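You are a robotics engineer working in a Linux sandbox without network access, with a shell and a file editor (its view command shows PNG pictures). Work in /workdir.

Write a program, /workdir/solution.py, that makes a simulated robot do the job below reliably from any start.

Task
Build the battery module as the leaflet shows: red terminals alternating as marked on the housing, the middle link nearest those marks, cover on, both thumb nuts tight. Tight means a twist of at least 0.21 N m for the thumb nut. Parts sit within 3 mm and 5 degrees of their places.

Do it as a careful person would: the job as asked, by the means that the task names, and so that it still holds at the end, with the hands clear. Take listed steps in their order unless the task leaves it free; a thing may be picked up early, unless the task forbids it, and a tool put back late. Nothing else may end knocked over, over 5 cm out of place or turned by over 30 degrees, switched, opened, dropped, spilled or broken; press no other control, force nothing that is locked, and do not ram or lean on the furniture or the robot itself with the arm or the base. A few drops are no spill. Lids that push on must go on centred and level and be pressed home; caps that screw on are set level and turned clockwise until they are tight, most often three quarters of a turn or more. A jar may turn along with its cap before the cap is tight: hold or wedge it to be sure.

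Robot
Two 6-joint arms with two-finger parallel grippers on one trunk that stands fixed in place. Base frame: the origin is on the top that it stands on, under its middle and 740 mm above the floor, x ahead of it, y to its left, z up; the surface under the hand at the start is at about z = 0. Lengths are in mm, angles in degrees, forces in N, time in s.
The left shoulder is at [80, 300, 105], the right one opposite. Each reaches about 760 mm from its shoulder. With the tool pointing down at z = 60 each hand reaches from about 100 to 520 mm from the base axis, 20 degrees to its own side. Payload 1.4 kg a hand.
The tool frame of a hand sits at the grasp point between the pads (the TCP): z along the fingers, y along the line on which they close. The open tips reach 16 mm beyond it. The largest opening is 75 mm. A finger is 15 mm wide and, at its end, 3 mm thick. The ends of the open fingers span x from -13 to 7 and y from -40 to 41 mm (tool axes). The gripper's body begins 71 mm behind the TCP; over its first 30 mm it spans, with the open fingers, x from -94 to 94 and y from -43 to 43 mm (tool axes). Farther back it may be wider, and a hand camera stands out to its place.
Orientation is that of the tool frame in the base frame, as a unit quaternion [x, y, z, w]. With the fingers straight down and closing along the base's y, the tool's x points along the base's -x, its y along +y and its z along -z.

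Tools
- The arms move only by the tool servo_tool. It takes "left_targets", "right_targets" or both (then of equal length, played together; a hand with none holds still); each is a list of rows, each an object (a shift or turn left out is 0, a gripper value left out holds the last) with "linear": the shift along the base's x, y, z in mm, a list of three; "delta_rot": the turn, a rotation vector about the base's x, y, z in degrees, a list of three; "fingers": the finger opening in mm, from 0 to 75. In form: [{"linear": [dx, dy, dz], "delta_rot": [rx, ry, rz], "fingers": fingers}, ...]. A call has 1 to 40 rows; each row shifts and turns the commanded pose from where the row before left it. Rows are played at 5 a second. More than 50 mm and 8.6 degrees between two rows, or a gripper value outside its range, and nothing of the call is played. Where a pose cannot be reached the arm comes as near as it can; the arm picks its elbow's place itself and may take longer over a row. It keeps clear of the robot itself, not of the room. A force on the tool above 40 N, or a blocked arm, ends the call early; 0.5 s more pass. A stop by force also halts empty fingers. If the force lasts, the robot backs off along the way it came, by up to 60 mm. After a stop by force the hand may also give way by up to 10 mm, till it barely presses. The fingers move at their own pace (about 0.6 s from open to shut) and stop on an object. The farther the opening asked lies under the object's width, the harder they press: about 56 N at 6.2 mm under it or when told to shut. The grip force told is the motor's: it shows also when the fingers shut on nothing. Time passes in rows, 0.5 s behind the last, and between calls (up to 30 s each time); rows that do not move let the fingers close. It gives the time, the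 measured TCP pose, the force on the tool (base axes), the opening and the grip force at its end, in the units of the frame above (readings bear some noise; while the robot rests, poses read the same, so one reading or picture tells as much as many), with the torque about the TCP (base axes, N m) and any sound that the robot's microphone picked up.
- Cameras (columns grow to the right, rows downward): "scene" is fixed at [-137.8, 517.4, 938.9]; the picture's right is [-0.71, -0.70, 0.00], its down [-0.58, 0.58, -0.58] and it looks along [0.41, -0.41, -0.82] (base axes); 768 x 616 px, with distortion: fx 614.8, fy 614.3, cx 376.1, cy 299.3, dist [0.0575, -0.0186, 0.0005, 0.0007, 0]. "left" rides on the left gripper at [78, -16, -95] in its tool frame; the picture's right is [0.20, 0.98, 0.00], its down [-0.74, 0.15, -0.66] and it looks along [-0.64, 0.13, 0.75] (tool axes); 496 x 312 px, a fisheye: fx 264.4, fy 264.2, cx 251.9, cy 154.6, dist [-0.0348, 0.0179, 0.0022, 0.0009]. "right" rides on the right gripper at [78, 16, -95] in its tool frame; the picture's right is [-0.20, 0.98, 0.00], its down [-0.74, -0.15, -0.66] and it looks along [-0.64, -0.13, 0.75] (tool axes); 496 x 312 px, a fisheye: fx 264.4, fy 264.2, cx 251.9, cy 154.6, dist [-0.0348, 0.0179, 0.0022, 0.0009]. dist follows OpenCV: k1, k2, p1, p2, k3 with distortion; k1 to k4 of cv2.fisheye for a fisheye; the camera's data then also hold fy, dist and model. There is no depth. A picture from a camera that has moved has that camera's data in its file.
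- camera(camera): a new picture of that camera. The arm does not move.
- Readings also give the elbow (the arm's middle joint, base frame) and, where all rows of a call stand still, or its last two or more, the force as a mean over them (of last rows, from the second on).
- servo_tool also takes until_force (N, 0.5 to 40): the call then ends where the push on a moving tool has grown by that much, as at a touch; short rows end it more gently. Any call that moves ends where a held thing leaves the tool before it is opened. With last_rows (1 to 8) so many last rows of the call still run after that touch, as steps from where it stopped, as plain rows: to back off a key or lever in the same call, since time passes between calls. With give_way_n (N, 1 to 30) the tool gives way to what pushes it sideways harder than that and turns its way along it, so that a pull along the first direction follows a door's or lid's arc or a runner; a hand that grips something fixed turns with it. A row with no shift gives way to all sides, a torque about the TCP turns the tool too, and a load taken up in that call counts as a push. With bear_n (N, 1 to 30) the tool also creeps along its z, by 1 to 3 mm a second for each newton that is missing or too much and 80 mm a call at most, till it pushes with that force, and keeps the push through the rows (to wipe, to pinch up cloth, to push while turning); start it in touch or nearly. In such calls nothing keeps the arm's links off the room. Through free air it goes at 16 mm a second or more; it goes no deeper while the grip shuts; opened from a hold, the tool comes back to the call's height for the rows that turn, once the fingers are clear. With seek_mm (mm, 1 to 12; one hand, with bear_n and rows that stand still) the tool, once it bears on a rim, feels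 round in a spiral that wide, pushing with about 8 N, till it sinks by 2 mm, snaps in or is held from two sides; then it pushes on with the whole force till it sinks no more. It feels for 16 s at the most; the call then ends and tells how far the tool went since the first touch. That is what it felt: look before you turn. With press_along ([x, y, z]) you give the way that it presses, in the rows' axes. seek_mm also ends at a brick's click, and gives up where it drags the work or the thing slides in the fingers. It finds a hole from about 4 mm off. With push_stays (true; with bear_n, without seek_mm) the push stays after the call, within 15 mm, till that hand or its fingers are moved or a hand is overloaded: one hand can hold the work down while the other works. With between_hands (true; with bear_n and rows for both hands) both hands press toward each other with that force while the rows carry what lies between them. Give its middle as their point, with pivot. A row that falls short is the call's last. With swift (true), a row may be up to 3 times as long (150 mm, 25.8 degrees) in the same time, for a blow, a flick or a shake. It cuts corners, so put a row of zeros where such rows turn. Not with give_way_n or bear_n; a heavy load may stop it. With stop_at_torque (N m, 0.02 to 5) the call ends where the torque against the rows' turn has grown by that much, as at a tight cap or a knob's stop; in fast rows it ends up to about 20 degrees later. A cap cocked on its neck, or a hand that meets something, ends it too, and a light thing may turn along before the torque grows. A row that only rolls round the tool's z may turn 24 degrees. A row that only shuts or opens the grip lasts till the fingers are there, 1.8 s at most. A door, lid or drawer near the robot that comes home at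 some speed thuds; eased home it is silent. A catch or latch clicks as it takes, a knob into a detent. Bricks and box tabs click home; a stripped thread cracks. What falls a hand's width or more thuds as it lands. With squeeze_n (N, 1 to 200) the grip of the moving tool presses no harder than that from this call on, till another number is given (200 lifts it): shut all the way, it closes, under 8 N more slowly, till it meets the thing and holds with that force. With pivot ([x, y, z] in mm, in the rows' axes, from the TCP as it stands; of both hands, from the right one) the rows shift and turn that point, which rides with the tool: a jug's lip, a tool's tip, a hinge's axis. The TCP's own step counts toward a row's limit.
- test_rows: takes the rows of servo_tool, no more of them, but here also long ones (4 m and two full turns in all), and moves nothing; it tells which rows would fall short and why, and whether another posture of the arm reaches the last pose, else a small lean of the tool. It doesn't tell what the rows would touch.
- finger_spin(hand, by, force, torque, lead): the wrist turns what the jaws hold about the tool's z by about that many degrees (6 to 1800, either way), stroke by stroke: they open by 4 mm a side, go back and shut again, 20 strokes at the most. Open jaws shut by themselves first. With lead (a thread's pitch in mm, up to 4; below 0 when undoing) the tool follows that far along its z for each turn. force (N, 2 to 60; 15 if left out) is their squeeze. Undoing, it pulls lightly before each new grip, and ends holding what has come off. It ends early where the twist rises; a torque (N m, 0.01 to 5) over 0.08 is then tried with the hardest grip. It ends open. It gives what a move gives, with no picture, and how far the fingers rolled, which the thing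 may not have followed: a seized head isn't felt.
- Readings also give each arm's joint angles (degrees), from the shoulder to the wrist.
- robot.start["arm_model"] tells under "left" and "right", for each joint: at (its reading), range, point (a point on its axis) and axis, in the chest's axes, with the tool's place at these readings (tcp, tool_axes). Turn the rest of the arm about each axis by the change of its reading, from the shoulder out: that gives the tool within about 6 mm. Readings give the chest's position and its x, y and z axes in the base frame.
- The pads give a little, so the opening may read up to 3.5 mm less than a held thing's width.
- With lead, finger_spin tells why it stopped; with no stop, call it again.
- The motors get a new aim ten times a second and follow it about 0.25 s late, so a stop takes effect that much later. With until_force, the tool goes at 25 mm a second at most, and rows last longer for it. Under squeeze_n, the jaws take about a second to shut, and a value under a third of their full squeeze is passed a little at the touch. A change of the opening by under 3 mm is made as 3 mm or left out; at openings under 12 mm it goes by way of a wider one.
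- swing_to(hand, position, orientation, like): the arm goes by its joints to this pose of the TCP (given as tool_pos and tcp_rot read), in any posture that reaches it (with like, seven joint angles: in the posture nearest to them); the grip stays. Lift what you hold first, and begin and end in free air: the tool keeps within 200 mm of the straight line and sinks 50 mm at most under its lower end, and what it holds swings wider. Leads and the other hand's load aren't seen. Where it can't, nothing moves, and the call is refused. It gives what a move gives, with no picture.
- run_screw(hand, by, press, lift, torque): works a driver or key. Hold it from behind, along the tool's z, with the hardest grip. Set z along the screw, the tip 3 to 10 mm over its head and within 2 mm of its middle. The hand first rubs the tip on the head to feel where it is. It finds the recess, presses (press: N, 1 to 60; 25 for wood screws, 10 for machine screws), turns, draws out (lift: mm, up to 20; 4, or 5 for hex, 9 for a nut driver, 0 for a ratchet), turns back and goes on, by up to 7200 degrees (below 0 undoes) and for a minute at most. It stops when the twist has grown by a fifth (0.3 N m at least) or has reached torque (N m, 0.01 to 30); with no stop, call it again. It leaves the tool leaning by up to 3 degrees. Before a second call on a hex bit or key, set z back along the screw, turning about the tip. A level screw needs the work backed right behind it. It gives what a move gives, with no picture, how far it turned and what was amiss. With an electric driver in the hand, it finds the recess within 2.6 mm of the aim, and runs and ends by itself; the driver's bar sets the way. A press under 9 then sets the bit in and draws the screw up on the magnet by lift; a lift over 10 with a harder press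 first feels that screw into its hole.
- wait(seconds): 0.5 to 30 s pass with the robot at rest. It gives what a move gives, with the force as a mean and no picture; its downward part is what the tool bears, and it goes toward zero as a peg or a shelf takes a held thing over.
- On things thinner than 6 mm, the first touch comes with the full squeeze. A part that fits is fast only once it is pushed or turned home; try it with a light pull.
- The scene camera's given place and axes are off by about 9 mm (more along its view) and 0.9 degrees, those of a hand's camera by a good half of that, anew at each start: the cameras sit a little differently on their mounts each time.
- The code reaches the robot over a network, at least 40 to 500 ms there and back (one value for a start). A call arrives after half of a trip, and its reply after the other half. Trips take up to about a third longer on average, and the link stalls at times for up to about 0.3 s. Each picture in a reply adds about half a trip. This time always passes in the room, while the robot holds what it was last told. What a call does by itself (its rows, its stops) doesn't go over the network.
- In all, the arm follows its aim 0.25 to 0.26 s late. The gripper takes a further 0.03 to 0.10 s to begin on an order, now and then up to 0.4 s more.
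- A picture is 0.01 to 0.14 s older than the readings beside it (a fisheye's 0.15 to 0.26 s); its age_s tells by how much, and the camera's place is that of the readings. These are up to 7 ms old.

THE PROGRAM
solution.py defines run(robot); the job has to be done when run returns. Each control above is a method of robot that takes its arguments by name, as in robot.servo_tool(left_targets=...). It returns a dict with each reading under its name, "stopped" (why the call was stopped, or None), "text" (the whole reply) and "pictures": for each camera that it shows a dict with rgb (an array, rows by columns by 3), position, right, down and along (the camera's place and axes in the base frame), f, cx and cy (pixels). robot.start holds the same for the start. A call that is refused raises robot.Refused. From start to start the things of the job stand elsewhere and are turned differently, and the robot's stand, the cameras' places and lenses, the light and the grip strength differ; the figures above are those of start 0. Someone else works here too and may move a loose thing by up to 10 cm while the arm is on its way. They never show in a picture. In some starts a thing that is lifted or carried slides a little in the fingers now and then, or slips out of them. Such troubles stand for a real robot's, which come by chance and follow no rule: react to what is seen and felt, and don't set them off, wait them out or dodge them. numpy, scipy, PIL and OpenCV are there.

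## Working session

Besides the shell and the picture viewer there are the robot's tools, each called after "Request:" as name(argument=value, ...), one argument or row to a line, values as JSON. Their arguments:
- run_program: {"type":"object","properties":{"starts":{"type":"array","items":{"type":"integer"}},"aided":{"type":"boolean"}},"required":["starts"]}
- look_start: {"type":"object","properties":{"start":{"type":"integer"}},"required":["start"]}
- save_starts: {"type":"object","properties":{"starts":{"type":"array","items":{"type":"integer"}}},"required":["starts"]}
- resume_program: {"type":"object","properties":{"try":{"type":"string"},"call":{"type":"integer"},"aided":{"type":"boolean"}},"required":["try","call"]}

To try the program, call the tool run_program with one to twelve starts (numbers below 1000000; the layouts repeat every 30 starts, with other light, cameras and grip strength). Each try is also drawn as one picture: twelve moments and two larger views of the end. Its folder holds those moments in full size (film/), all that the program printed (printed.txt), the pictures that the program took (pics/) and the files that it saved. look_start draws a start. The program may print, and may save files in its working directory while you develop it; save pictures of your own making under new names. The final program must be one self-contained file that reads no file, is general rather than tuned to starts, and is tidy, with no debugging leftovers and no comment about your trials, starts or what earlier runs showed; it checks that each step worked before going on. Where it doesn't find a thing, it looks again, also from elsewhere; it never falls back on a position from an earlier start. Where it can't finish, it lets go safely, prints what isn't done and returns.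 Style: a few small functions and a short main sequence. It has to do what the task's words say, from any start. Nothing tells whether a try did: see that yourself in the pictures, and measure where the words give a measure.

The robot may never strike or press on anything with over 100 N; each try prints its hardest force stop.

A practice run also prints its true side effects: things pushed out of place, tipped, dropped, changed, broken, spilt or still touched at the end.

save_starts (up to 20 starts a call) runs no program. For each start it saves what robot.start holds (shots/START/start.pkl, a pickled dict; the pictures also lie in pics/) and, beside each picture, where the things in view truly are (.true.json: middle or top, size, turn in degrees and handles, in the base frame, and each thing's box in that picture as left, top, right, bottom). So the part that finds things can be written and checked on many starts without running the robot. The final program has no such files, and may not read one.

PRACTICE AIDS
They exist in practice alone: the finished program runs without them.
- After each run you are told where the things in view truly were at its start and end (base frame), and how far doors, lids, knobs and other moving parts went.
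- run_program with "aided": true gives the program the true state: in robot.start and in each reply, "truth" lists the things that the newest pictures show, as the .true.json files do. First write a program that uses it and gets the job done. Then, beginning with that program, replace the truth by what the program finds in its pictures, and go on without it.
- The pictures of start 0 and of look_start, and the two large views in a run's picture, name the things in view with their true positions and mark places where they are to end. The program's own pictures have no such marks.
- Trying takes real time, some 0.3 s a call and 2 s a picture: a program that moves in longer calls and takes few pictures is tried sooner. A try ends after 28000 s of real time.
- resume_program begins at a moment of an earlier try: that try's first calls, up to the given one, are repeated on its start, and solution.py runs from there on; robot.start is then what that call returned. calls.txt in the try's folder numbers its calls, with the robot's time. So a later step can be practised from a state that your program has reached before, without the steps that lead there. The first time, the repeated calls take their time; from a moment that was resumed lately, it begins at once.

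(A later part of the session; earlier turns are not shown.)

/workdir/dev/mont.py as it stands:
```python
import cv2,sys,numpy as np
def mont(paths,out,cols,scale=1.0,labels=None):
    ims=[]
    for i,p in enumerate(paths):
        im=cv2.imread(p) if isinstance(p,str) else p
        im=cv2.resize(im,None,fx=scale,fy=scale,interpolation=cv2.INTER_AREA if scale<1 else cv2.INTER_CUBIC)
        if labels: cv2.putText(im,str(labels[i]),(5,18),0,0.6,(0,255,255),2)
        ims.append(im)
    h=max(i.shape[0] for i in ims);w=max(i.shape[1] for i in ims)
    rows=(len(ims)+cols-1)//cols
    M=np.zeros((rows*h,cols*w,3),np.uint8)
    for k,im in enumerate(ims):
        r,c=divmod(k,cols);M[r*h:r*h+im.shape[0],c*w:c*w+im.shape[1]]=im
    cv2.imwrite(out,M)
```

```bash
cd /workdir; cat src/h_bench.py src/i_work.py; cat dev/spy.py dev/x4.py dev/build.py
```

```text
# ---------------------------------------------------------------- the bench

class Bench:
    """The robot's arms and cameras, and what is known of the things in front of them."""

    def __init__(self, robot):
        self.robot, self.arms = robot, [Arm(robot, 'left'), Arm(robot, 'right')]
        self.arms[0].other, self.arms[1].other = self.arms[::-1]
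        self.overview = View(robot.start['pictures']['scene']).pose
        self.housing, self.things, self.area = None, [], None
        self.lost = [Thing('holder', shift())] + [Thing('separator', slot) for slot in SLOTS]
        self.lost += [Thing(kind, shift()) for kind, seats in SEATS.items() for _ in seats if kind != 'separator']

    def loose(self, kind):
        return [thing for thing in self.things if thing.kind == kind and thing.seat is None]

    def module(self):
        return [thing for thing in self.things if thing.seat is not None]

    def besides(self, *things):
        return [thing for thing in self.things if thing not in things]

    def group(self, thing):
        """The things that move with this one: the holder and its separators go together."""
        things = self.things + self.lost
        holder = next(each for each in things if each.kind == 'holder')
        rack = [holder] + [each for each in things if each.kind == 'separator'
                           and min(apart(holder.pose @ slot, each.pose)[0] for slot in SLOTS) < 6]
        return rack if thing in rack else [thing]

    def lose(self, thing):
        group = self.group(thing)
        self.things, self.lost = self.besides(*group), self.lost + group

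    def stage(self, view):
        """Sets a view's pose, and what of the robot it shows, from the arms' postures."""
        view.pose = view.arm.tool(view.postures[view.arm][0]) @ view.arm.mount if view.arm else self.overview
        view.blockers = [(model, inv(view.pose) @ pose) for arm, posture in view.postures.items()
                         for model, pose in arm.pieces(*posture) if (arm, model) != (view.arm, CAMERA)]
        return view

    def look(self, arm=None):
        """A new view from this arm's camera, or from the scene camera."""
        name = arm.side if arm else 'scene'
        view = View(self.robot.camera(camera=name)['pictures'][name], arm)
        view.postures = {each: (each.angles, each.opening) for each in self.arms}
        if arm:
            arm.places.append((arm.tool() @ arm.mount)[:3, 3])
        return self.stage(view)

    def travel(self, arm, goal):
        arm.anchor()
        arm.follow(route(arm, goal, self.besides(arm.load) + arm.other.body()))

    def face(self, arm, points, distance, plan=None):
        """Brings the arm's camera to a new place where it sees the points well, from about that far.

        With a plan (postures that the other arm will take) it keeps out of their way, looks across
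        the other camera's line of sight in the last of them, and may stay where it is.
        """
        def worth(local):
            ratio = norm(local, axis=-1) / distance
            return (sample(window, view.project(local)) > .9) * (local[..., 2] > 0) * ratio ** 2 / (.5 + ratio ** 4)

        view = copy.copy(arm.lens)
        view.arm, view.postures = arm, {arm: (arm.angles, arm.opening)}
        window = self.stage(view).depths([]) > 150
        window = cv2.erode(window.astype(np.float32), np.ones((5, 5)), borderValue=0)
        window = cv2.resize(window, None, fx=6, fy=6)
        postures, others = np.vstack([arm.angles, lookouts()]), [arm.other.angles, *(plan or [])]
        cameras = arm.tool(postures) @ arm.mount
        scores = np.concatenate([worth(carry(inv(part), points)).sum(1) for part in np.array_split(cameras, 16)])
        liking = 1 - abs(postures - arm.angles).max(1) / 900
        for place in [] if plan else arm.places[-8:]:
            liking *= np.clip(norm(cameras[:, :3, 3] - place, axis=1) / 90, .1, 1)
        if plan:
            eyes = np.vstack([cameras[:, :3, 3], (arm.other.tool(plan[-1]) @ arm.other.mount)[:3, 3]])
            rays = unit(eyes - points.mean(0))
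            liking *= 1.2 - (rays[:-1] @ rays[-1]) ** 2
        liking[0] *= 1.2
        found, things = [], self.things + [piece for angles in others for piece in arm.other.body(angles)]
        for k in [0, *np.argsort(-scores * liking)[:800]]:
            if len(found) < 24 and clearance(arm, postures[k][None], things, arm.opening)[0][0] > 22:
                view.postures = {arm: (postures[k], arm.opening), arm.other: (others[-1], 30)}
                local = carry(inv(self.stage(view).pose), points)
                free = view.cast(unit(local), self.things)[0] > norm(local, axis=1) - 25
                found.append(((worth(local) * free).sum() * liking[k], k))
        for _, k in sorted(found, reverse=True)[:4]:
            with contextlib.suppress(Trouble):
                return self.travel(arm, postures[k]) if k else None
        raise Trouble(f'the {arm.side} arm finds no place to look from')


@functools.cache
def lookouts():
    """Many postures that hold a camera high over the bench, looking down."""
    postures = RANDOM.uniform((-105, -65, 30, 20, -50, -100), (105, 55, 130, 83, 50, 100), (60000, 6))
    tool = chain(postures)[-1]
    x, y, z = tool[:, :3, 3].T
    return postures[(z > 70) & (z < 300) & (np.hypot(x, y) > 170) & (tool[:, 2, :3] @ (-.64, 0, .75) < -.4)]


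def sightings(bench, views, rough=False):
    """The views that show the housing well, each with the camera's pose that this tells."""
    found = []
    for view in views:
        if len(Outline(view, bench.housing, bench.things).points) > 100:
            moved = copy.copy(view)
            if rough:
                swivel(moved, bench.housing, bench.things)
            results = fit([moved], [bench.housing], bench.things, {moved: ROUGH_CAMERA}, (10, 8, 6, 4, 3, 2))
            note('register', view.arm and view.arm.side, agreement(results, moved), inv(view.pose) @ moved.pose)
            if agreement(results, moved) > .45:
                found.append((view, moved.pose))
    return found


def register(bench, views, rough=False):
    """Calibrates the arms and the scene camera on the housing in these views."""
    for view, pose in sightings(bench, views, rough):
        if view.arm:
            view.arm.sightings.append((view.postures[view.arm][0], pose, bench.housing.pose))
            view.arm.calibrate()
        else:
            bench.overview = pose


def first_views(bench, bearings):
    """Views from close over the arms' own bases, where nothing can be in the way."""
    views = []
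    for arm in bench.arms:
        for bearing, heading in bearings:
            place = shift(*arm.base[:2, 3]) @ turn(2, bearing * arm.sign) @ shift(195, 0, 200)
            raised = [arm.angles - (0, 15, 0, 0, 0, 0)] if arm.tool()[2, 3] < 160 else []
            arm.follow(arm.sweep(*raised, arm.solve(place @ aim(heading * arm.sign, 15))))
            views.append(bench.look(arm))
    return views + [bench.look()]


def survey(bench):
    """Finds the housing and the furniture and calibrates the arms; returns the views taken."""
    views = first_views(bench, [(0, 0), (-60, 0), (-25, 0)])
    for arm in bench.arms:
        calibrate_mount(arm, [view for view in views if view.arm is arm])
    bench.housing = spot_housing([bench.stage(view) for view in views])
    if not bench.housing:
        views += first_views(bench, [(-45, 25), (-10, -25)])
        bench.housing = spot_housing(views)
    if not bench.housing:
        raise Trouble('the housing is not in sight')
    bench.things = [bench.housing]
    steps = [to_step(view.pose @ inv(pose) @ bench.housing.pose) for view, pose in sightings(bench, views, True)]
    bench.housing.pose = to_pose(np.mean(steps, axis=0) * (1, 1, 0, 0, 0, 1))
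    bench.housing.seat = bench.housing.pose
    register(bench, views, rough=True)
    leaflet = spot_leaflet([bench.stage(view) for view in views], bench.housing)
    if not leaflet:
        raise Trouble('the leaflet is not in sight')
    wall = spot_wall(views, bench.housing)
    middle = sum(arm.frames(arm.angles)[0][:2, 3] for arm in bench.arms) / 2
    bench.things += [leaflet, wall, Thing('mast', shift(*middle - (60, 0)))]
    x, y, _ = np.moveaxis(carry(inv(bench.housing.pose), grid_at(0)), -1, 0)
    reach = np.min([norm(GRID - arm.base[:2, 3], axis=2) for arm in bench.arms], axis=0)
    free = gap(grid_at(2).reshape(-1, 3), bench.things).reshape(reach.shape) > 0
    bench.area = (abs(x) < 640) & (y > -430) & (reach > 60) & (reach < 760) & free
    for arm, side in itertools.product(bench.arms, (-130, 130, 0)):
        points = carry(bench.housing.pose, bench.housing.model.skin[::40])
        around = carry(bench.housing.pose @ shift(side, -.4 * abs(side)), bench.housing.model.skin[::40] * (1, 2, 0))
        bench.face(arm, np.vstack([points, around]), 330 if side else 250)
        views.append(bench.look(arm))
        register(bench, views[-1:], rough=len(arm.sightings) < 3)
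    return [bench.stage(view) for view in views]


def recognise(bench, views, area):
    """Takes those of the lost things that the views show within an area back among the known ones."""
    for kind in SIGNS:
        groups = [bench.group(thing) for thing in bench.lost if thing.kind == kind]
        found = spot(kind, joined(groups[0]).model, views, bench.things, len(groups), area) if groups else []
        for group, thing in zip(groups, found):
            move_together(group, thing.pose)
            bench.things, bench.lost = bench.things + group, [each for each in bench.lost if each not in group]


def explore(bench, arm, views, area):
    """A view of what the views show least of an area, and of spots that have a lost thing's colour."""
    points, seen, hints = grid_at(20)[::3, ::3][area[::3, ::3]], 0, 0
    for view in views:
        seen += view.sees(points[None], bench.things)[1][0] / (1 + (norm(points - view.pose[:3, 3], axis=1) / 550) ** 4)
    for kind in {thing.kind for thing in bench.lost} & set(SIGNS) if views else ():
        hints += cv2.blur(vote(views, *SIGNS[kind][:2], bench.things)[0], (3, 3))[::3, ::3][area[::3, ::3]] ** 2
    weights = np.exp(-1.5 * seen) + 100 * hints + np.zeros(len(points))
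    chosen = RANDOM.choice(len(points), 400, p=weights / weights.sum())
    bench.face(arm, points[chosen], 330)
    return bench.look(arm)


def search(bench, views, area):
    """Looks from one place after another till no thing is lost."""
    for attempt in range(12):
        area = area if attempt < 5 else bench.area
        if views:
            recognise(bench, views, area)
        if not bench.lost:
            return
        middle = GRID[area].mean(0)
        for arm in bench.arms:
            if attempt > 1 or norm(middle - arm.base[:2, 3]) < 620:
                views = views[-18:] + [explore(bench, arm, views, area)]
    raise Trouble('not in sight: ' + ', '.join(thing.kind for thing in bench.lost))


# ---------------------------------------------------------------- handling parts

# How freely each part sits in the module, and in the holder.
PLAY = {'housing': np.zeros(6), 'separator': np.array([.5, 1, 0, .7, 1.5, .7]), 'cell': np.array([.7, .9, 0, .3, .3, 1]),
        'link': np.array([1, 1, 0, 0, 0, 2]), 'cover': np.array([1.2, 1.2, 0, 0, 0, .6]), 'nut': np.array([.3, .3, 1, 0, 0, 0])}


def locate(bench, arm, part):
    """Looks at a loose part from close by and anchors the hand to it."""
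    checkpoint(bench, 'loc')
    view, group = bench.look(arm), bench.group(part)
    body, others = joined(group), bench.besides(*group)
    scan([view], body, others, 9, (-4, 0, 4), 10)
    results = fit([view], [body], others + [body], {view: CAMERA_DOUBT, body: STANDING})
    note('locate', part.kind, results[view, body], inv(group[0].pose) @ body.pose, inv(arm.tool() @ arm.mount) @ view.pose)
    show('loc', [view], [body], others + [body])
    if agreement(results, body) < .3:
        bench.lose(part)
        raise Trouble(f'the {part.kind} is no longer where it was')
    move_together(group, body.pose)
    arm.anchor(view)


def pick(bench, arm, part, hold):
    """Takes a loose part and lifts it clear."""
    arm.set_fingers(hold.opening)
    bench.travel(arm, arm.solve(part.pose @ hold.pose @ shift(z=-STANDOFF)))
    for back, within in (24, 3), (7, 1.5):
        locate(bench, arm, part)
        arm.settle(part.pose @ hold.pose @ shift(z=-back), within)
    arm.follow(arm.line(part.pose @ hold.pose, 4), shake=8, touching=True)
    arm.set_fingers(0)
    note('gripped', arm.opening, arm.reply[arm.side + '_grasp_force'], inv(part.pose @ hold.pose) @ arm.tool())
    if not hold.width - 3.8 < arm.opening < hold.width + 2:
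        raise Trouble(f'the {part.kind} is not between the fingers')
    arm.load, arm.grip = part, inv(hold.pose)
    arm.follow(arm.line(shift(z=min(STAGES[part.kind][0], 40)) @ arm.tool(), 8))
    arm.anchor()


def measure(bench, arm, part, doubt):
    """Fits a part at the module to the views from both hands; returns its agreement."""
    checkpoint(bench, 'mea')
    views = [bench.look(arm), bench.look(arm.other)]
    module, others = bench.module(), bench.besides(part)
    for thing in module:
        thing.pose = thing.seat
    doubts = {part: doubt, **{thing: PLAY[thing.kind] for thing in module}, **dict.fromkeys(views, CAMERA_DOUBT)}
    fit(views, module, others + [part], doubts, (10, 8, 5, 3))
    for view in views:
        view.arm.anchor(view)
    start = part.pose
    if arm.load:
        part.pose = arm.tool() @ arm.grip
        start = part.pose
        scan(views, part, others, 8, range(-8, 9, 2), 17, arm.tool() @ PINCH @ turn(0, 90))
    mid = part.pose
    results = fit(views, module + [part], others + [part], doubts, (6, 4, 3, 2, 2))
    note('measure', part.kind, [tuple(np.round(results[v, t]).astype(int).tolist()) for v in views for t in (part, module[0])], inv(start) @ mid, inv(start) @ part.pose, *[inv(v.arm.tool() @ v.arm.mount) @ v.pose for v in views])
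    show('mea', views, module + [part], others + [part])
    for view in views:
        view.arm.anchor(view)
    return agreement(results, part)


def line_up(bench, arm, goal):
    """Brings the held part near the goal and corrects till the cameras show it there."""
    closing = abs(inv(arm.grip)[:3, 1])
    for attempt in range(4):
        arm.settle(goal @ inv(arm.grip), 1 if attempt else 2.5)
        if measure(bench, arm, arm.load, np.r_[3 - closing, 1 + 2 * closing]) < .3:
            raise Trouble(f'the {arm.load.kind} does not show in the hand')
        arm.grip = inv(arm.tool()) @ arm.load.pose
        miss = to_step(inv(goal) @ arm.load.pose)
        note('miss', miss)
        if norm(miss[:2]) < 3 and norm(miss[3:]) < 2:
            return


def lower(arm, place, height):
    """Takes the held part toward that height over a place; returns the height at which it stays."""
    arm.follow(arm.line(shift(z=height) @ place @ inv(arm.grip), 4), shake=8, touching=True)
    note('lowered', height, inv(place) @ arm.load.pose, arm.force)
    return arm.load.pose[2, 3] - place[2, 3]


def over_terminals(bench, seat):
    """A link's seat, moved to where the cells under it were last seen within their pockets."""
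    ends = []
    for end in carry(seat, [(-PITCH / 2, 0, 0), (PITCH / 2, 0, 0)]):
        cell = min((thing for thing in bench.module() if thing.kind == 'cell'), key=lambda cell: norm(cell.seat[:3, 3] - end))
        ends.append(carry(cell.pose @ inv(cell.seat), end)[0])
    x, y, _ = ends[1] - ends[0]
    return shift(*np.mean(ends, axis=0)) @ turn(2, np.degrees(np.arctan2(y, x)))


def feel(bench, arm, seat):
    """Taps the held part down at spots along a widening spiral; yields those at which it enters its seat.

    The spiral is drawn out along the line of sight, where the part's place is least sure.
    """
    part, height = arm.load, STAGES[arm.load.kind][-1]
    for tap in range(24):
        if tap % 4 == 0:
            line_up(bench, arm, shift(z=height) @ seat)
            middle = over_terminals(bench, seat) if part.kind == 'link' else seat
        x, y, _ = carry(turn(2, 137.5 * tap), (np.sqrt(tap % 16), 0, 0))[0]
        aside = carry(turn(2, yaw(arm.tool() @ turn(2, 90)) + 90), (1.3 * x, .65 * y, 0))[0]
        spot = shift(*aside) @ middle
        arm.settle(shift(z=height - 3) @ spot @ inv(arm.grip), 1 if tap else .7)
        note('tap', tap, inv(seat) @ arm.load.pose, inv(seat) @ middle)
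        if lower(arm, spot, height - 20) < ENTERED[part.kind]:
            yield spot
    raise Trouble(f'the {part.kind} does not go into its place')


def stroke(arm, place, first, last, **options):
    """Turns the hand from one clockwise angle to another about the axis of a nut at this place."""
    angles = np.linspace(first, last, int(abs(last - first) / 7.2) + 2)
    arm.follow(arm.solve(place @ turn(2, -angles) @ inv(arm.grip)), touching=True, **options)


def start_thread(bench, arm, seat):
    """Sets the held nut on its stud and turns it till it resists a pull; returns its place."""
    for spot in feel(bench, arm, seat):
        height = arm.load.pose[2, 3] - spot[2, 3]
        stroke(arm, shift(z=height - 3) @ spot, 0, STROKE)
        if lower(arm, spot @ turn(2, -STROKE), height + 11) < height + 5:
            lower(arm, spot @ turn(2, -STROKE), height)
            return shift(z=height) @ spot


def tighten(arm, hold, start):
    """Runs the nut down with a light grip till it seats, then turns it tight in small steps with a hard one."""
    friction, seated = [.1], False
    for count in range(1, 40):
        place = shift(z=-min(count * STROKE / 360 * THREAD, 6)) @ start
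        arm.set_fingers(hold.width + 14)
        stroke(arm, place, -yaw(inv(place) @ arm.load.pose), 0, shake=6)
        arm.set_fingers(0, 200 if seated else 20)
        if seated:
            for angle in range(0, STROKE - 2, 3):
                stroke(arm, place, angle, angle + 3)
                note('step', angle, inv(place) @ arm.load.pose, arm.twist, arm.opening)
                if arm.twist - np.median(friction) > TIGHT:
                    return arm.twist - np.median(friction)
            seated = False
        else:
            try:
                stroke(arm, place, 0, STROKE, stop_at_torque=.1)
                friction.append(arm.twist)
            except Trouble as e:
                note('stop', e)
                seated = True
            note('stroke', count, inv(place) @ arm.load.pose, arm.twist, arm.opening)
    raise Trouble('the nut does not get tight')


def let_go(arm, hold):
    """Opens the hand a little and draws it back."""
    arm.set_fingers(hold.width + 10)
    arm.load = None
    arm.follow(arm.line(arm.tool() @ shift(z=-STANDOFF), 8))


def insert(bench, arm, hold, seat):
    """Puts the held part into its seat in the module."""
    part = arm.load
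    bench.travel(arm, arm.solve(shift(z=STAGES[part.kind][0] + 8) @ seat @ inv(arm.grip)))
    watch(bench, arm, hold, seat)
    for above in STAGES[part.kind][:-1]:
        line_up(bench, arm, shift(z=above) @ seat)
    if part.kind == 'nut':
        tighten(arm, hold, start_thread(bench, arm, seat))
    else:
        lower(arm, next(feel(bench, arm, seat)), hold.drop or -3)
    let_go(arm, hold)
    part.pose = seat
    quality = measure(bench, arm, part, np.array([2, 2, 3, 2, 2, 2]))
    note('placed', quality, inv(seat) @ part.pose)
    part.seat = seat


def set_down(bench, arm, hold, spot):
    """Stands the held part on the bench."""
    part = arm.load
    bench.travel(arm, arm.solve(shift(z=40) @ spot @ inv(arm.grip)))
    arm.settle(shift(z=15) @ spot @ inv(arm.grip), 2)
    lower(arm, spot, -2)
    part.pose = spot
    let_go(arm, hold)


def watch(bench, arm, hold, goal, part=None):
    """Sends the other arm to where it sees a part arrive at the goal and is out of the way.

    The part is the held one, unless one is given that is still to be fetched.
    """
    kind, model = (part or arm.load).kind, (part or arm.load).model
    plan = list(arm.solve(stops(hold, goal, STAGES[kind][-1])[[0, 2, 3]]))
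    if part:
        first = arm.solve(stops(hold, part.pose, 40)[[0, 2]])
        plan = [*first, (first[0] + plan[0]) / 2, *plan]
    own = carry(shift(z=STAGES[kind][-1]) @ goal, model.skin)
    around = np.vstack([carry(thing.pose, thing.model.skin) for thing in bench.module()])
    around = around[np.argsort(norm(around - own.mean(0), axis=1))[:len(around) // 2]]
    points = np.vstack([each[RANDOM.choice(len(each), 80)] for each in (own, around)])
    bench.face(arm.other, points, 130 + model.radius, plan)


def assemble(bench, kind):
    """Brings all parts of a kind into their seats."""
    seats = [bench.housing.pose @ seat for seat in SEATS[kind]]
    for _ in range(4 * len(seats) + 2):
        seats = [seat for seat in seats if all(apart(seat, thing.pose)[0] > 8 for thing in bench.module())]
        if not seats:
            return
        for arm in bench.arms:
            arm.anchor()
        move = next_move(bench, kind, seats)
        seated = any(apart(seat, move.goal)[0] < 1 for seat in seats)
        note('MOVE', kind, move.arm.side, move.hold.key, move.hold.drop, move.score, move.thing.pose, move.goal, seated)
        watch(bench, move.arm, move.hold, move.goal, move.thing)
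        pick(bench, move.arm, move.thing, move.hold)
        (insert if seated else set_down)(bench, move.arm, move.hold, move.goal)
        checkpoint(bench)
    raise Trouble(f'not every {kind} is in its place')


import pickle,time,os
LOG=[];T0=time.time()
np.set_printoptions(precision=2,suppress=True,linewidth=200)
def _f(x):
    if isinstance(x,np.ndarray) and x.shape==(4,4): return str(np.round(to_step(x),1))
    if isinstance(x,tuple): return '('+','.join(map(_f,x))+')'
    if isinstance(x,(float,np.floating)): return '%.2f'%x
    return str(x)
def note(*a):
    with open('notes.txt','a') as f: print('[%d c%.0f r%.0f]'%(len(LOG)-1,next((r['clock'] for _,_,r in LOG[::-1] if 'clock' in r),0),time.time()-T0),' '.join(' '.join(map(_f,a)).replace('[ ','[ ').split()).replace('[ ','[').replace('-0. ','0 ').replace('. ',' '),file=f)
class Spy:
    def __init__(s,robot): s.r=robot;s.start=robot.start;s.Refused=robot.Refused;LOG.append(('start',{},robot.start))
    def __getattr__(s,name):
        if name.startswith('__') or name=='first': raise AttributeError(name)
        def call(**kw):
            r=getattr(s.r,name)(**kw);LOG.append((name,kw,r));return r
        return call
def save(): pickle.dump(LOG,open('log.pkl','wb'))
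def checkpoint(bench,name='ck'):
    R=bench.robot;bench.robot=None
    for a in bench.arms: a.robot=None
    def pack(t): return dict(kind=t.kind,pose=t.pose,seat=t.seat)
    d=dict(start=getattr(R,'first',LOG[0][2]),things=[pack(t) for t in bench.things],lost=[pack(t) for t in bench.lost],overview=bench.overview,area=bench.area,
      arms=[{k:getattr(a,k) for k in('errors','sightings','places','bias','command','mount','angles','opening','reading','drift','grip')}|{'gain':a.lens.gain,'load':bench.things.index(a.load) if a.load else None} for a in bench.arms])
    pickle.dump(d,open('%s%d.pkl'%(name,len(LOG)-1),'wb'))
    if name=='ck': note('checkpoint')
    bench.robot=R
    for a in bench.arms: a.robot=R
def restore(path,robot):
    d=pickle.load(open(path,'rb'));start=robot.start
    robot.start=pickle.load(open(os.path.dirname(path)+'/log.pkl','rb'))[0][2] if 'start' not in d else d['start']
    b=Bench(robot);first=robot.start;robot.start=start;robot.first=first
    def un(x): t=Thing(x['kind'],x['pose']);t.seat=x.get('seat');t.old=x.get('placed');return t
    b.things=[un(x) for x in d['things']];b.lost=[un(x) for x in d['lost']];b.overview=d['overview'];b.area=d['area'];b.housing=b.things[0]
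    b.housing.seat=b.housing.pose
    for t in b.things:
        if t.old:
            s=min((b.housing.pose@s for s in SEATS[t.kind]),key=lambda s:apart(s,t.pose)[0])
            t.seat=t.pose=s@turn(2,180*(apart(s,t.pose)[1]>90))
    for a,x in zip(b.arms,d['arms']):
        for k,v in x.items():
            if k not in('gain','load'): setattr(a,k,v)
        a.load=None if x['load'] is None else b.things[x['load']]
    return b
def draw(view,things,scene=None,k=2,gamma=.7):
    im=cv2.resize((np.clip(view.image[...,::-1],0,1)**gamma*255).astype(np.uint8),None,fx=k,fy=k,interpolation=cv2.INTER_CUBIC)
    for th in things:
        o=Outline(view,th,scene or things)
        if not len(o.pixels): continue
        g,w=o.gaps(2)
        for u,t,gg,ww in zip(o.pixels,o.tangents,g,w):
            p=(u+.5)*k-.5
            cv2.line(im,tuple(((p-t*k*.7)*16).astype(int)),tuple(((p+t*k*.7)*16).astype(int)),(255,255,0) if ww>.5 and abs(gg)<1 else (255,0,255),1,cv2.LINE_AA,4)
    return im[::-1,::-1].copy() if view.fisheye else im
def show(name,views,things,scene):
    cv2.imwrite('v%03d_%s.jpg'%(len(LOG)-1,name),np.vstack([draw(v,things,scene) for v in views]),[1,92])
def run(robot):
    robot=Spy(robot)
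    try:
        bench=Bench(robot)
        search(bench,survey(bench),bench.area)
        checkpoint(bench)
        for kind in list(SEATS)[:4]: assemble(bench,kind)
    except Trouble as e: print('TROUBLE',e);note('TROUBLE',e)
    finally:
        save();print('real',time.time()-T0)
import glob,sys
def lib(): return ''.join(open(f).read() for f in sorted(glob.glob('/workdir/src/*.py')))
if __name__=='__main__':
    s=lib()
    for f in sys.argv[1:]: s+='\n\n'+open(f).read()
    open('/workdir/solution.py','w').write(s)
```

```bash
cd /workdir; grep -l "held thing left" runs/*/*.txt | head; grep -h "held thing left" runs/*/*.txt | cut -c1-200 | head; ls runs/018_start26 | head -30; cat dev/t15.py; cat dev/off.py; cat dev/nt.sh; cat dev/ed.py; ls shots | tr '\n' ' '
```

```text
runs/017_start26/notes.txt
runs/017_start26/printed.txt
[93 c1475 r755] TROUBLE stopped in row 12 (right hand): the held thing left the tool; the commanded pose is now the measured one
TROUBLE stopped in row 12 (right hand): the held thing left the tool; the commanded pose is now the measured one
calls.txt
ck227.pkl
ck67.pkl
film
film.png
loc69.pkl
loc71.pkl
log.pkl
mea225.pkl
mea79.pkl
notes.txt
pics
printed.txt
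solution.py
v070_loc.jpg
v072_loc.jpg
v081_mea.jpg
v227_mea.jpg
from dv import *
class B:
    def loose(s,kind): return [t for t in s.things if t.kind==kind and t.seat is None]
    def besides(s,t): return [x for x in s.things if x is not t]
for i in map(int,sys.argv[1:]):
    class R: start=pickle.load(open(f'../shots/{i}/start.pkl','rb'))
    b=B();b.arms=[Arm(R,s) for s in('left','right')];b.arms[0].other=b.arms[1];b.arms[1].other=b.arms[0]
    b.things=true_things(i);b.housing=[t for t in b.things if t.kind=='housing'][0]
    b.things+=[Thing('mast',shift()),Thing('wall',b.housing.pose@shift(y=372))]
    t0=time.time();out=[]
    for kind,seats in SEATS.items():
        seats=[b.housing.pose@s for s in seats];n=0
        while seats and b.loose(kind) and n<8:
            n+=1
            try: m=next_move(b,kind,seats)
            except Trouble as e: out.append('FAIL '+kind);break
            m.thing.pose=m.goal;k=[j for j,s in enumerate(seats) if apart(s,m.goal)[0]<1]
            if k: seats.pop(k[0]);m.thing.seat=m.goal
            out.append('%s%s%s w%d t%d %.0f'%('' if k else 'RELAY ',kind[:3],m.arm.side[0].upper(),m.hold.width,m.hold.key[2],m.score))
        for s in seats: t=Thing(kind,s);t.seat=s;b.things.append(t)
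    print(i,' | '.join(out),'%.0fs'%(time.time()-t0),flush=True)
# offline: restore a checkpoint and feed the logged replies from there
import os,sys,pickle
import build;exec(build.lib());exec(open('/workdir/dev/spy.py').read())
from mont import mont
os.makedirs('/tmp/rp',exist_ok=True);os.chdir('/tmp/rp')
def note(*a): print(' '.join(' '.join(map(_f,a)).split()).replace('[ ','[').replace('-0. ','0 ').replace('. ',' '))
def checkpoint(*a): pass
_L={}
def at(run,ck):
    d='/workdir/runs/'+run
    if d not in _L: _L.clear();_L[d]=pickle.load(open(d+'/log.pkl','rb'))
    L=_L[d];k0=int(''.join(c for c in ck if c.isdigit()))
    class Rb:
        start=L[0][2];Refused=KeyError;k=k0
        def __getattr__(s,n):
            if n=='first' or n.startswith('__'): raise AttributeError
            def call(**kw):
                s.k+=1;assert L[s.k][0]==n,(s.k,n,L[s.k][0]);return L[s.k][2]
            return call
    LOG[:]=L[:k0+1]
    b=restore(d+'/'+ck+'.pkl',Rb())
    for a in b.arms:
        if a.load: a.load.pose=a.tool()@a.grip
    return b
#!/bin/bash
# notes of a try, without the survey's lines
for d in /workdir/runs/$1*; do echo == $(basename $d); grep -v -e register -e ' spot ' -e checkpoint $d/notes.txt | grep -E "${2:-.}" | cut -c1-${3:-200}; done
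def sub(f,a,b,n=1):
    f='/workdir/src/'+f;s=open(f).read(); assert a in s,(f,a); open(f,'w').write(s.replace(a,b) if n==0 else s.replace(a,b,n))
def between(f,a,b,new):
    f='/workdir/src/'+f;s=open(f).read();i=s.index(a);j=s.index(b,i+1) if b else len(s);open(f,'w').write(s[:i]+new+s[j:])
0 1 10 11 12 13 14 15 16 17 18 19 2 20 21 22 23 24 25 26 27 28 29 3 30 31 32 33 34 35 36 37 38 39 4 5 6 7 8 9 
```

```bash
cd /workdir; cat dev/t16.py; cat dev/lay.py; cat dev/fake.py; cat dev/mont.py; cat runs/012_start3/notes.txt | cut -c1-220 | head -120
```

```text
from dv import *
class B:
    def loose(s,kind): return [t for t in s.things if t.kind==kind and not t.placed]
    def besides(s,t): return [x for x in s.things if x is not t]
def mk(i):
    class R: start=pickle.load(open(f'../shots/{i}/start.pkl','rb'))
    b=B();b.arms=[Arm(R,s) for s in('left','right')];b.arms[0].other=b.arms[1];b.arms[1].other=b.arms[0]
    b.things=true_things(i);b.housing=[t for t in b.things if t.kind=='housing'][0]
    b.things+=[Thing('mast',shift()),Thing('wall',b.housing.pose@shift(y=372))]
    return b
def why(b,t):
    res=[]
    for arm in b.arms:
        for h in holds(t.kind):
            if h.drop: continue
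            p=arm.solve(stops(h,t.pose,min(STAGES[t.kind][0],40)));f=slack(p).min()
            if f>0:
                rs=[(clearance(arm,p,[o],h.opening)[0],o.kind) for o in b.besides(t)]
                r,k=min(rs,key=lambda x:x[0].min())
                res.append((round(r.min(),1),arm.side,h.key,round(f,1),k,r.argmin()))
    return sorted(res,reverse=True)[:4]
if __name__=='__main__':
  for i in range(30):
    b=mk(i)
    for t in b.things:
        if t.kind in GRASPS:
            o=options(b.arms,t.kind,t.pose,b.besides(t))
            s=max([x[0] for x in o.values()],default=-99)
            if s<-9: print(i,t.kind,to_step(t.pose)[[0,1,5]],'H',to_step(inv(b.housing.pose)@t.pose)[[0,1,5]],round(s),why(b,t),flush=True)
import json,pickle,numpy as np,cv2
def things(i):
    T={}
    for c in ['scene','left','right']:
        for t in json.load(open(f'/workdir/shots/{i}/pics/000_{c}.true.json'))['things']:
            T[(t['name'],tuple(t['centre']))]=t
    return list(T.values())
if __name__=='__main__':
    from mont import mont
    ims=[]
    col={'small cell':(255,0,0),'cell separator':(0,150,150),'cell link':(0,120,255),'module cover':(150,150,150),'thumb nut':(0,200,200),'slotted holder':(90,90,90),'module housing':(0,0,0),'leaflet':(0,200,0)}
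    for i in range(30):
        im=np.full((300,470,3),255,np.uint8)
        P=lambda x,y:(int(250-y/3),int(270-x/3))
        for y in (300,-300):
            cv2.circle(im,P(60,y),15,(0,0,255),1)
            cv2.circle(im,P(60,y),int(480/3),(200,200,255),1)
        cv2.circle(im,P(0,0),15,(0,0,255),1)
        for t in things(i):
            x,y,_=t['centre'];a=np.radians(t['yaw']);sx,sy,_=t['size']
            pts=[P(x+np.cos(a)*u*sx/2-np.sin(a)*v*sy/2,y+np.sin(a)*u*sx/2+np.cos(a)*v*sy/2) for u,v in [(1,1),(1,-1),(-1,-1),(-1,1)]]
            cv2.polylines(im,[np.array(pts)],True,col[t['name']],2)
        ims.append(im)
    mont(ims[:16],'l0.png',4,1,list(range(16)));mont(ims[16:],'l1.png',4,1,list(range(16,30)))
    for i in list(range(30))+[30,31]:
        print(i,[(t['name'][-7:],t['centre'][:2],t['yaw']) for t in things(i) if t['name'] in('module housing','slotted holder','leaflet','module cover')])
    print({(t['name'],tuple(t['size'])) for i in range(40) for t in things(i)})
# kinematic stand-in to shake out coding errors: replays pictures of a logged survey
from dv import *
import cv2,sys,numpy as np
def mont(paths,out,cols,scale=1.0,labels=None):
    ims=[]
    for i,p in enumerate(paths):
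        im=cv2.imread(p) if isinstance(p,str) else p
        im=cv2.resize(im,None,fx=scale,fy=scale,interpolation=cv2.INTER_AREA if scale<1 else cv2.INTER_CUBIC)
        if labels: cv2.putText(im,str(labels[i]),(5,18),0,0.6,(0,255,255),2)
        ims.append(im)
    h=max(i.shape[0] for i in ims);w=max(i.shape[1] for i in ims)
    rows=(len(ims)+cols-1)//cols
    M=np.zeros((rows*h,cols*w,3),np.uint8)
    for k,im in enumerate(ims):
        r,c=divmod(k,cols);M[r*h:r*h+im.shape[0],c*w:c*w+im.shape[1]]=im
    cv2.imwrite(out,M)
[13 c23 r22] housing [376 -9.7 0 0 0 -90 ] 0.87
[13 c23 r22] register left 0.73 [-7.4 2.9 0 2.7 0.5 3 ]
[13 c23 r22] register left 0.77 [6.2 4 5.2 3 1.6 3.6]
[13 c23 r22] register left 0.79 [-2.4 7.7 1.8 3.1 1 3.4]
[13 c23 r22] register right 0.80 [-7.7 -3.5 -3.3 -2.4 0.4 0 ]
[13 c23 r22] register right 0.73 [-1.6 -4.1 -5.7 -1 0.6 -0.4]
[13 c23 r22] register right 0.75 [-8.6 -1.5 -3.2 -1.4 1.1 -0.4]
[13 c23 r22] register None 0.87 [9 -15.6 -32.6 -0.6 -0.3 -0.7]
[13 c23 r22] register left 0.73 [-11.5 3.9 2 2.7 0.6 2.9]
[13 c23 r23] register left 0.77 [6.5 7.1 9.2 3 1.7 3.5]
[13 c23 r23] register left 0.79 [-5.1 9.8 4.9 3.1 1.1 3.3]
[13 c23 r23] register right 0.80 [-9 -1.2 0.1 -2.5 0.3 -0.1]
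[13 c23 r23] register right 0.73 [-7.1 -4.5 -5.9 -1.1 0.7 -0.5]
[13 c23 r23] register right 0.76 [-13.3 1.1 -0.5 -1.3 1.2 -0.5]
[13 c23 r23] register None 0.87 [9.8 -18.1 -30.8 -0.5 -0.3 -0.8]
[13 c23 r24] leaflet [639.3 -53.6 0 0 0 -89.3] 0.53
[15 c30 r28] register left 0.81 [-1.7 -3 2 -0.3 0.3 0.2]
[17 c34 r31] register left 0.78 [0 1.6 3.1 -0.2 0 0 ]
[19 c38 r35] register left 0.74 [-1 -0.9 1.7 0.5 0.1 0.4]
[21 c42 r39] register right 0.75 [0.2 0.3 3.8 0 0 -0.5]
[23 c49 r44] register right 0.85 [1.1 3.2 1.6 0.6 -0.2 -0.1]
[25 c54 r47] register right 0.81 [-2.5 0 0.4 0.4 -0.1 -0.3]
[25 c54 r48] spot holder [456.3 -286.8 0 0 0 -58.4] 0.76 3
[25 c54 r48] spot holder [160.3 243.3 0 0 0 127.3] 0.04 3
[25 c54 r49] spot holder [173.2 328.7 0 0 0 -69.4] 0.02 3
[25 c54 r49] spot holder [185.7 -223.6 0 0 0 -55.1] 0.05 3
[25 c54 r50] spot holder [223.8 -262.4 0 0 0 -78.9] 0.04 3
[25 c54 r50] spot holder [238 -183.1 0 0 0 28.3] 0.05 3
[25 c54 r51] spot cell [538.9 282.7 0 0 0 76.9] 0.78 3
[25 c54 r51] spot cell [362.4 198.6 0 0 0 167.8] 0.79 3
[25 c54 r51] spot cell [438.7 160.6 0 0 0 120.6] 0.71 3
[25 c54 r51] spot cell [467 359.9 0 0 0 90.4] 0.80 3
[25 c54 r52] spot cell [536.5 438.6 0 0 0 13.3] 0.04 3
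[25 c54 r52] spot cell [524.6 438.7 0 0 0 139.1] 0.02 3
[25 c54 r52] spot cell [476.8 153.4 0 0 0 -108.5] 0.10 3
[25 c54 r52] spot cell [510.2 167.1 0 0 0 -3.5] 0.09 3
[25 c54 r53] spot cell [644.8 358.8 0 0 0 104 ] 0.02 3
[25 c54 r54] spot cover [244.6 -125.8 0 0 0 91.9] 0.14 3
[25 c54 r56] spot cover [236.7 36.4 0 0 0 93.7] 0.44 3
[25 c54 r57] spot cover [305.1 345.6 0 0 0 -18.6] 0.05 3
[25 c54 r58] spot cover [167.8 345.9 0 0 0 -157.4] 0.08 3
[25 c54 r59] spot cover [309.6 350.5 0 0 0 -14.8] 0.05 3
[25 c54 r60] spot cover [157.5 377.3 0 0 0 179.6] 0.11 3
[25 c54 r60] spot link [317.3 -277.4 0 0 0 114.4] 0.73 3
[25 c54 r60] spot link [122 -90.7 0 0 0 -7.3] 0.72 3
[25 c54 r60] spot link [261.4 -383.3 0 0 0 3.1] 0.62 3
[25 c54 r60] spot nut [230.5 372.7 0 0 0 0.4] 0.52 3
[25 c54 r61] spot nut [234.6 -211.9 0 0 0 0.9] 0.66 3
[25 c54 r61] checkpoint
[25 c54 r61] MOVE separator right (72,90,18) 0 -3.20 [434.3 -251.1 8 0 0 -58.4] [379.7 -12.7 15 0 0 -89.9] True
[29 c79 r76] locate separator (181.74,194) [-1.5 -2.3 0 0 0 -0.7] [-0.1 -1.3 0.8 0.3 0.2 0.4]
[31 c84 r80] locate separator (189.80,223) [-0.8 0.1 0 0 0 0 ] [0 -0.1 0.1 0.3 0.1 0.2]
[35 c99 r89] gripped 3.10 49.90 [0.3 -0.3 1.1 -0.1 0.1 0.1]
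[40 c112 r104] measure separator [(63, 74), (326, 450), (40, 42), (255, 333)] [0 -4.4 2.6 -2 0 0 ] [-0.2 -2.3 2.5 -0.5 0.1 0 ] [-0.3 -0.2 -0.1 -0.1 0.1 0 ] [0.5 0.3 0.7 0.1 -0.1 0 ]
[40 c112 r104] miss [0.75 -3.43 -1.38 -1.21 0.02 0.15]
[45 c126 r118] measure separator [(66, 75), (312, 433), (40, 41), (252, 335)] [0 -2.4 0.1 -2 0 0 ] [0 -0.3 0.2 -0.1 0 0 ] [-0.1 -0.3 -0.3 -0.1 0 0 ] [0.2 0.3 0.2 0.1 0 0 ]
[45 c126 r118] miss [-0.17 -0.24 -1.43 -0.19 -0.2 -0.12]
[48 c139 r131] lowered 0 [1.06 -1.56 14.56 0.81 0.77 0.3 ] [5.0, 5.7, 8.1]
[50 c150 r141] lowered 3 [-0.23 -0.61 5.87 0.53 0.53 0.15] [-3.7, -2.6, -3.2]
[51 c155 r147] lowered 0 [0.02 -0.96 4.51 0.09 0.35 0.15] [1.6, 2.3, 0.5]
[55 c159 r152] measure separator [(33, 37), (286, 447), (26, 27), (249, 332)] [0 0 0 0 0 0.] [-0.1 -0.5 1.2 0.4 0 0.3] [-0.1 0 0 0 0 0 ] [0.1 0 -0.1 0 0 0 ]
[55 c159 r152] placed 0.83 [-0.1 -0.5 1.2 0.4 0 0.3]
[55 c159 r152] checkpoint
[55 c159 r152] MOVE separator right (72,90,18) 0 -3.41 [453.2 -286.1 8 0 0 -59.1] [379.8 -51.1 15 0 0 -89.9] True
[58 c168 r158] locate separator (137.89,148) [-0.3 -0.1 0 0 0 0.3] [-0.2 -2.5 1.7 0.4 0.2 0.3]
[60 c173 r162] locate separator (156.95,179) [-1 0.2 0 0 0 0.3] [0 0.1 0 0.2 0.1 0.1]
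[62 c180 r166] gripped 3.10 49.80 [0.3 0.1 -0.2 0 0.2 0 ]
[67 c195 r184] measure separator [(64, 74), (246, 367), (42, 44), (262, 326)] [0 -3.8 -0.5 -4 0 0 ] [-0.1 -0.7 -0.3 -1.1 0.2 0 ] [-0.2 -0.1 0 0 0.1 0 ] [0 0.3 0.1 0.1 0 0 ]
[67 c195 r184] miss [0.18 0.65 -1.69 -1.13 0.49 0.1 ]
[71 c213 r201] lowered 0 [0.2 -0.23 1.89 0.08 0.06 0.01] [-0.6, 0.5, -0.6]
[72 c218 r206] lowered 0 [0.08 -0.11 4.61 0.13 0.24 -0.1 ] [-0.1, 0.7, 0.7]
[76 c222 r213] measure separator [(33, 36), (235, 387), (25, 26), (255, 325)] [0 0 0 0 0 0.] [-0.2 -0.6 0.5 -0.1 -0.1 0.1] [0 0 -0.1 0 0 0 ] [0.3 -0.1 0.1 0 0 0 ]
[76 c222 r213] placed 0.84 [-0.2 -0.6 0.5 -0.1 -0.1 0.1]
[76 c222 r213] checkpoint
[76 c222 r213] MOVE separator right (72,90,26) 0 -4.10 [474.5 -320.8 8 0 0 -58.6] [379.6 25.7 15 0 0 -89.9] True
[80 c240 r223] locate separator (90.16,106) [1.6 1.4 0 0 0 0 ] [-0.3 -2.6 1.4 0.3 0.1 0.4]
[82 c245 r227] locate separator (101.98,121) [-1.7 -2 0 0 0 -0.3] [-0.1 -1.4 0.8 0.2 0 0.2]
[84 c252 r231] gripped 3.10 50.10 [0.4 -0.3 0.2 -0.1 0 -0.1]
[89 c266 r246] measure separator [(67, 76), (235, 346), (30, 32), (234, 309)] [0 -0.7 -1.3 -2 0 0 ] [-0.1 1 -1 -0.9 0.1 0.2] [-0.1 0 0 0 0 0 ] [0.5 0.2 -0.1 0 -0.1 0 ]
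[89 c266 r247] miss [0.99 1.66 -1.59 -1.2 0.33 0.07]
[94 c288 r267] lowered 0 [0.37 0.18 0.25 -0.02 0.01 -0.21] [0.6, 3.5, -0.4]
[95 c292 r272] lowered 0 [0.03 0.31 4.22 0.26 0.23 -0.16] [0.1, 0.8, -1.1]
[99 c297 r278] measure separator [(37, 38), (271, 406), (26, 27), (224, 313)] [0 0 0 0 0 0.] [0.3 0 0.6 0.3 -0.1 0 ] [-0.2 0 0 0 0 0 ] [-0.3 0 0 0 0 0 ]
[99 c297 r278] placed 0.87 [0.3 0 0.6 0.3 -0.1 0 ]
[99 c297 r278] checkpoint
[99 c297 r279] MOVE cell left (84,180,30) 0 -5.91 [362.4 198.6 0 0 0 167.8] [379.7 6.5 15 0 0 90.1] True
[103 c311 r287] locate cell (116.22,155) [0.8 1.9 0 0 0 -1 ] [0.2 -1.3 0.5 0.2 0 0 ]
[105 c316 r290] locate cell (111.35,164) [-0.5 -0.7 0 0 0 0.1] [0 0.1 0 0.2 0 -0.1]
[108 c327 r296] gripped 55.70 50.20 [0 0.3 0.6 -0.1 -0.1 0 ]
[115 c349 r322] measure cell [(110, 173), (43, 46), (49, 80), (251, 308)] [0.5 0 0.9 0 0 0 ] [1.3 0.2 1.1 0 -1.3 0.2] [0 -0.7 0.1 -0.1 0 0.1] [-0.1 -0.1 -0.3 0 0 0 ]
[115 c349 r322] miss [-0.12 -1.33 -2.4 -0.15 -1.37 0.56]
[118 c356 r331] measure cell [(66, 158), (69, 96), (36, 56), (251, 310)] [-1.2 0 -1 0 2 0 ] [-0.9 0.7 -1 0.2 2.3 0 ] [-0.3 0.1 -0.5 0 0 0.1] [-0.1 -0.1 -0.1 0 0 0 ]
[118 c356 r331] miss [0.65 2.04 -3.2 0.25 1.65 -0.34]
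[123 c378 r351] lowered 0 [0.5 0.21 12.91 -0.89 0.6 0.12] [3.2, -1.3, 4.7]
[125 c389 r363] lowered 3 [-0.94 0.68 4.32 -0.39 0.35 -0.25] [0.7, -0.2, -3.2]
[126 c394 r367] lowered 0 [-1.62 0.73 3.85 -0.16 0.29 -0.11] [1.5, -0.2, -4.0]
[130 c398 r373] measure cell [(77, 106), (78, 113), (35, 62), (260, 317)] [0 0 0 0 0 -0.] [-0.8 0.8 0.8 0.3 0.3 0 ] [-0.1 0.3 -0.4 0 0 0 ] [-0.3 -0.4 0.1 0 0 0 ]
[130 c398 r373] placed 0.64 [-0.8 0.8 0.8 0.3 0.3 0 ]
[130 c398 r373] checkpoint
[130 c398 r374] MOVE cell left (84,180,34) 0 -7.26 [438.7 160.6 0 0 0 120.6] [379.8 -70.3 15 0 0 90.1] True
[134 c410 r381] locate cell (98.12,139) [-0.5 2.7 0 0 0 -0.6] [0 -0.4 0.1 0.1 0.1 0.4]
[136 c415 r384] locate cell (107.77,160) [0.5 -1 0 0 0 -0.7] [0.1 -1 0.4 0.2 0 0.1]
[139 c427 r390] gripped 55.90 49.70 [0.4 0.9 0.5 0 0 -0.1]
[144 c439 r405] measure cell [(101, 154), (1, 3), (50, 83), (191, 270)] [6.4 0 -6.2 0 -4 0 ] [7.1 0.1 -7.2 0.2 -4.8 0.5] [0.1 -0.9 0.1 0.3 -0.1 0.2] [-0.1 0.3 -0.2 0 0 0 ]
[144 c439 r405] miss [7.07 2.08 -10.05 0.77 -5.22 0.43]
[148 c449 r417] measure cell [(107, 155), (1, 1), (58, 84), (191, 270)] [0.6 0 0.8 0 0 0 ] [1.2 -1.3 0.1 -0.1 0.1 0.4] [1.1 0.2 -0.8 0.1 0.1 0 ] [0 -0.2 -0.5 0 0 0 ]
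[148 c449 r417] miss [1.31 -2.02 -0.47 -0.06 0.04 0.33]
[151 c456 r426] measure cell [(62, 110), (26, 27), (52, 78), (190, 266)] [0.8 0 -0.6 0 0 0 ] [1.1 0.3 0.5 0 0 -0.4] [-0.2 0.1 -0.4 -0.1 0.1 0 ] [-0.5 -0.1 0.4 0 0.1 0.1]
[151 c456 r426] miss [0.89 0.26 -1.49 -0.02 0.06 0.09]
[156 c478 r443] lowered 0 [0.4 0.39 -1.27 0.18 -0.19 -0.1 ] [5.9, -3.7, 0.0]
[157 c483 r446] lowered 0 [-0.51 0.46 3.55 0.03 0.13 0.21] [4.7, -2.2, 0.0]
[161 c487 r452] measure cell [(59, 93), (27, 49), (46, 71), (198, 288)] [0 0 0 0 0 0.] [-0.5 0.1 1 -0.2 0.4 0.1] [0.1 0 0.1 0 0 0 ] [-0.5 -1.1 -0.2 -0.1 0.1 0.1]
[161 c487 r452] placed 0.61 [-0.5 0.1 1 -0.2 0.4 0.1]
[161 c487 r452] checkpoint
[161 c487 r453] MOVE cell left (84,0,26) 0 -7.54 [467 359.9 0 0 0 90.4] [379.6 44.9 15 0 0 -89.9] True
[165 c507 r465] locate cell (128.11,158) [0.3 3.1 0 0 0 -0.3] [0 0.1 0.1 0.7 0.2 0.3]
[168 c517 r472] locate cell (145.27,199) [-3.9 -0.9 0 0 0 -0.3] [0 -0.7 0.4 0.6 0.1 0 ]
[170 c523 r476] gripped 55.70 49.90 [-0.5 -0.4 -0.2 0 0 0 ]
[178 c548 r505] measure cell [(113, 182), (58, 67), (38, 52), (278, 381)] [0.4 0 -0.9 0 0 0 ] [-1.8 0.1 0.1 0 0.1 0.6] [0.2 -0.6 -2 -0.1 0.1 -0.2] [-0.5 0 0 0 0.1 0.1]
[178 c548 r505] miss [-0.54 2.85 -2.68 0.3 0.45 0.99]
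```

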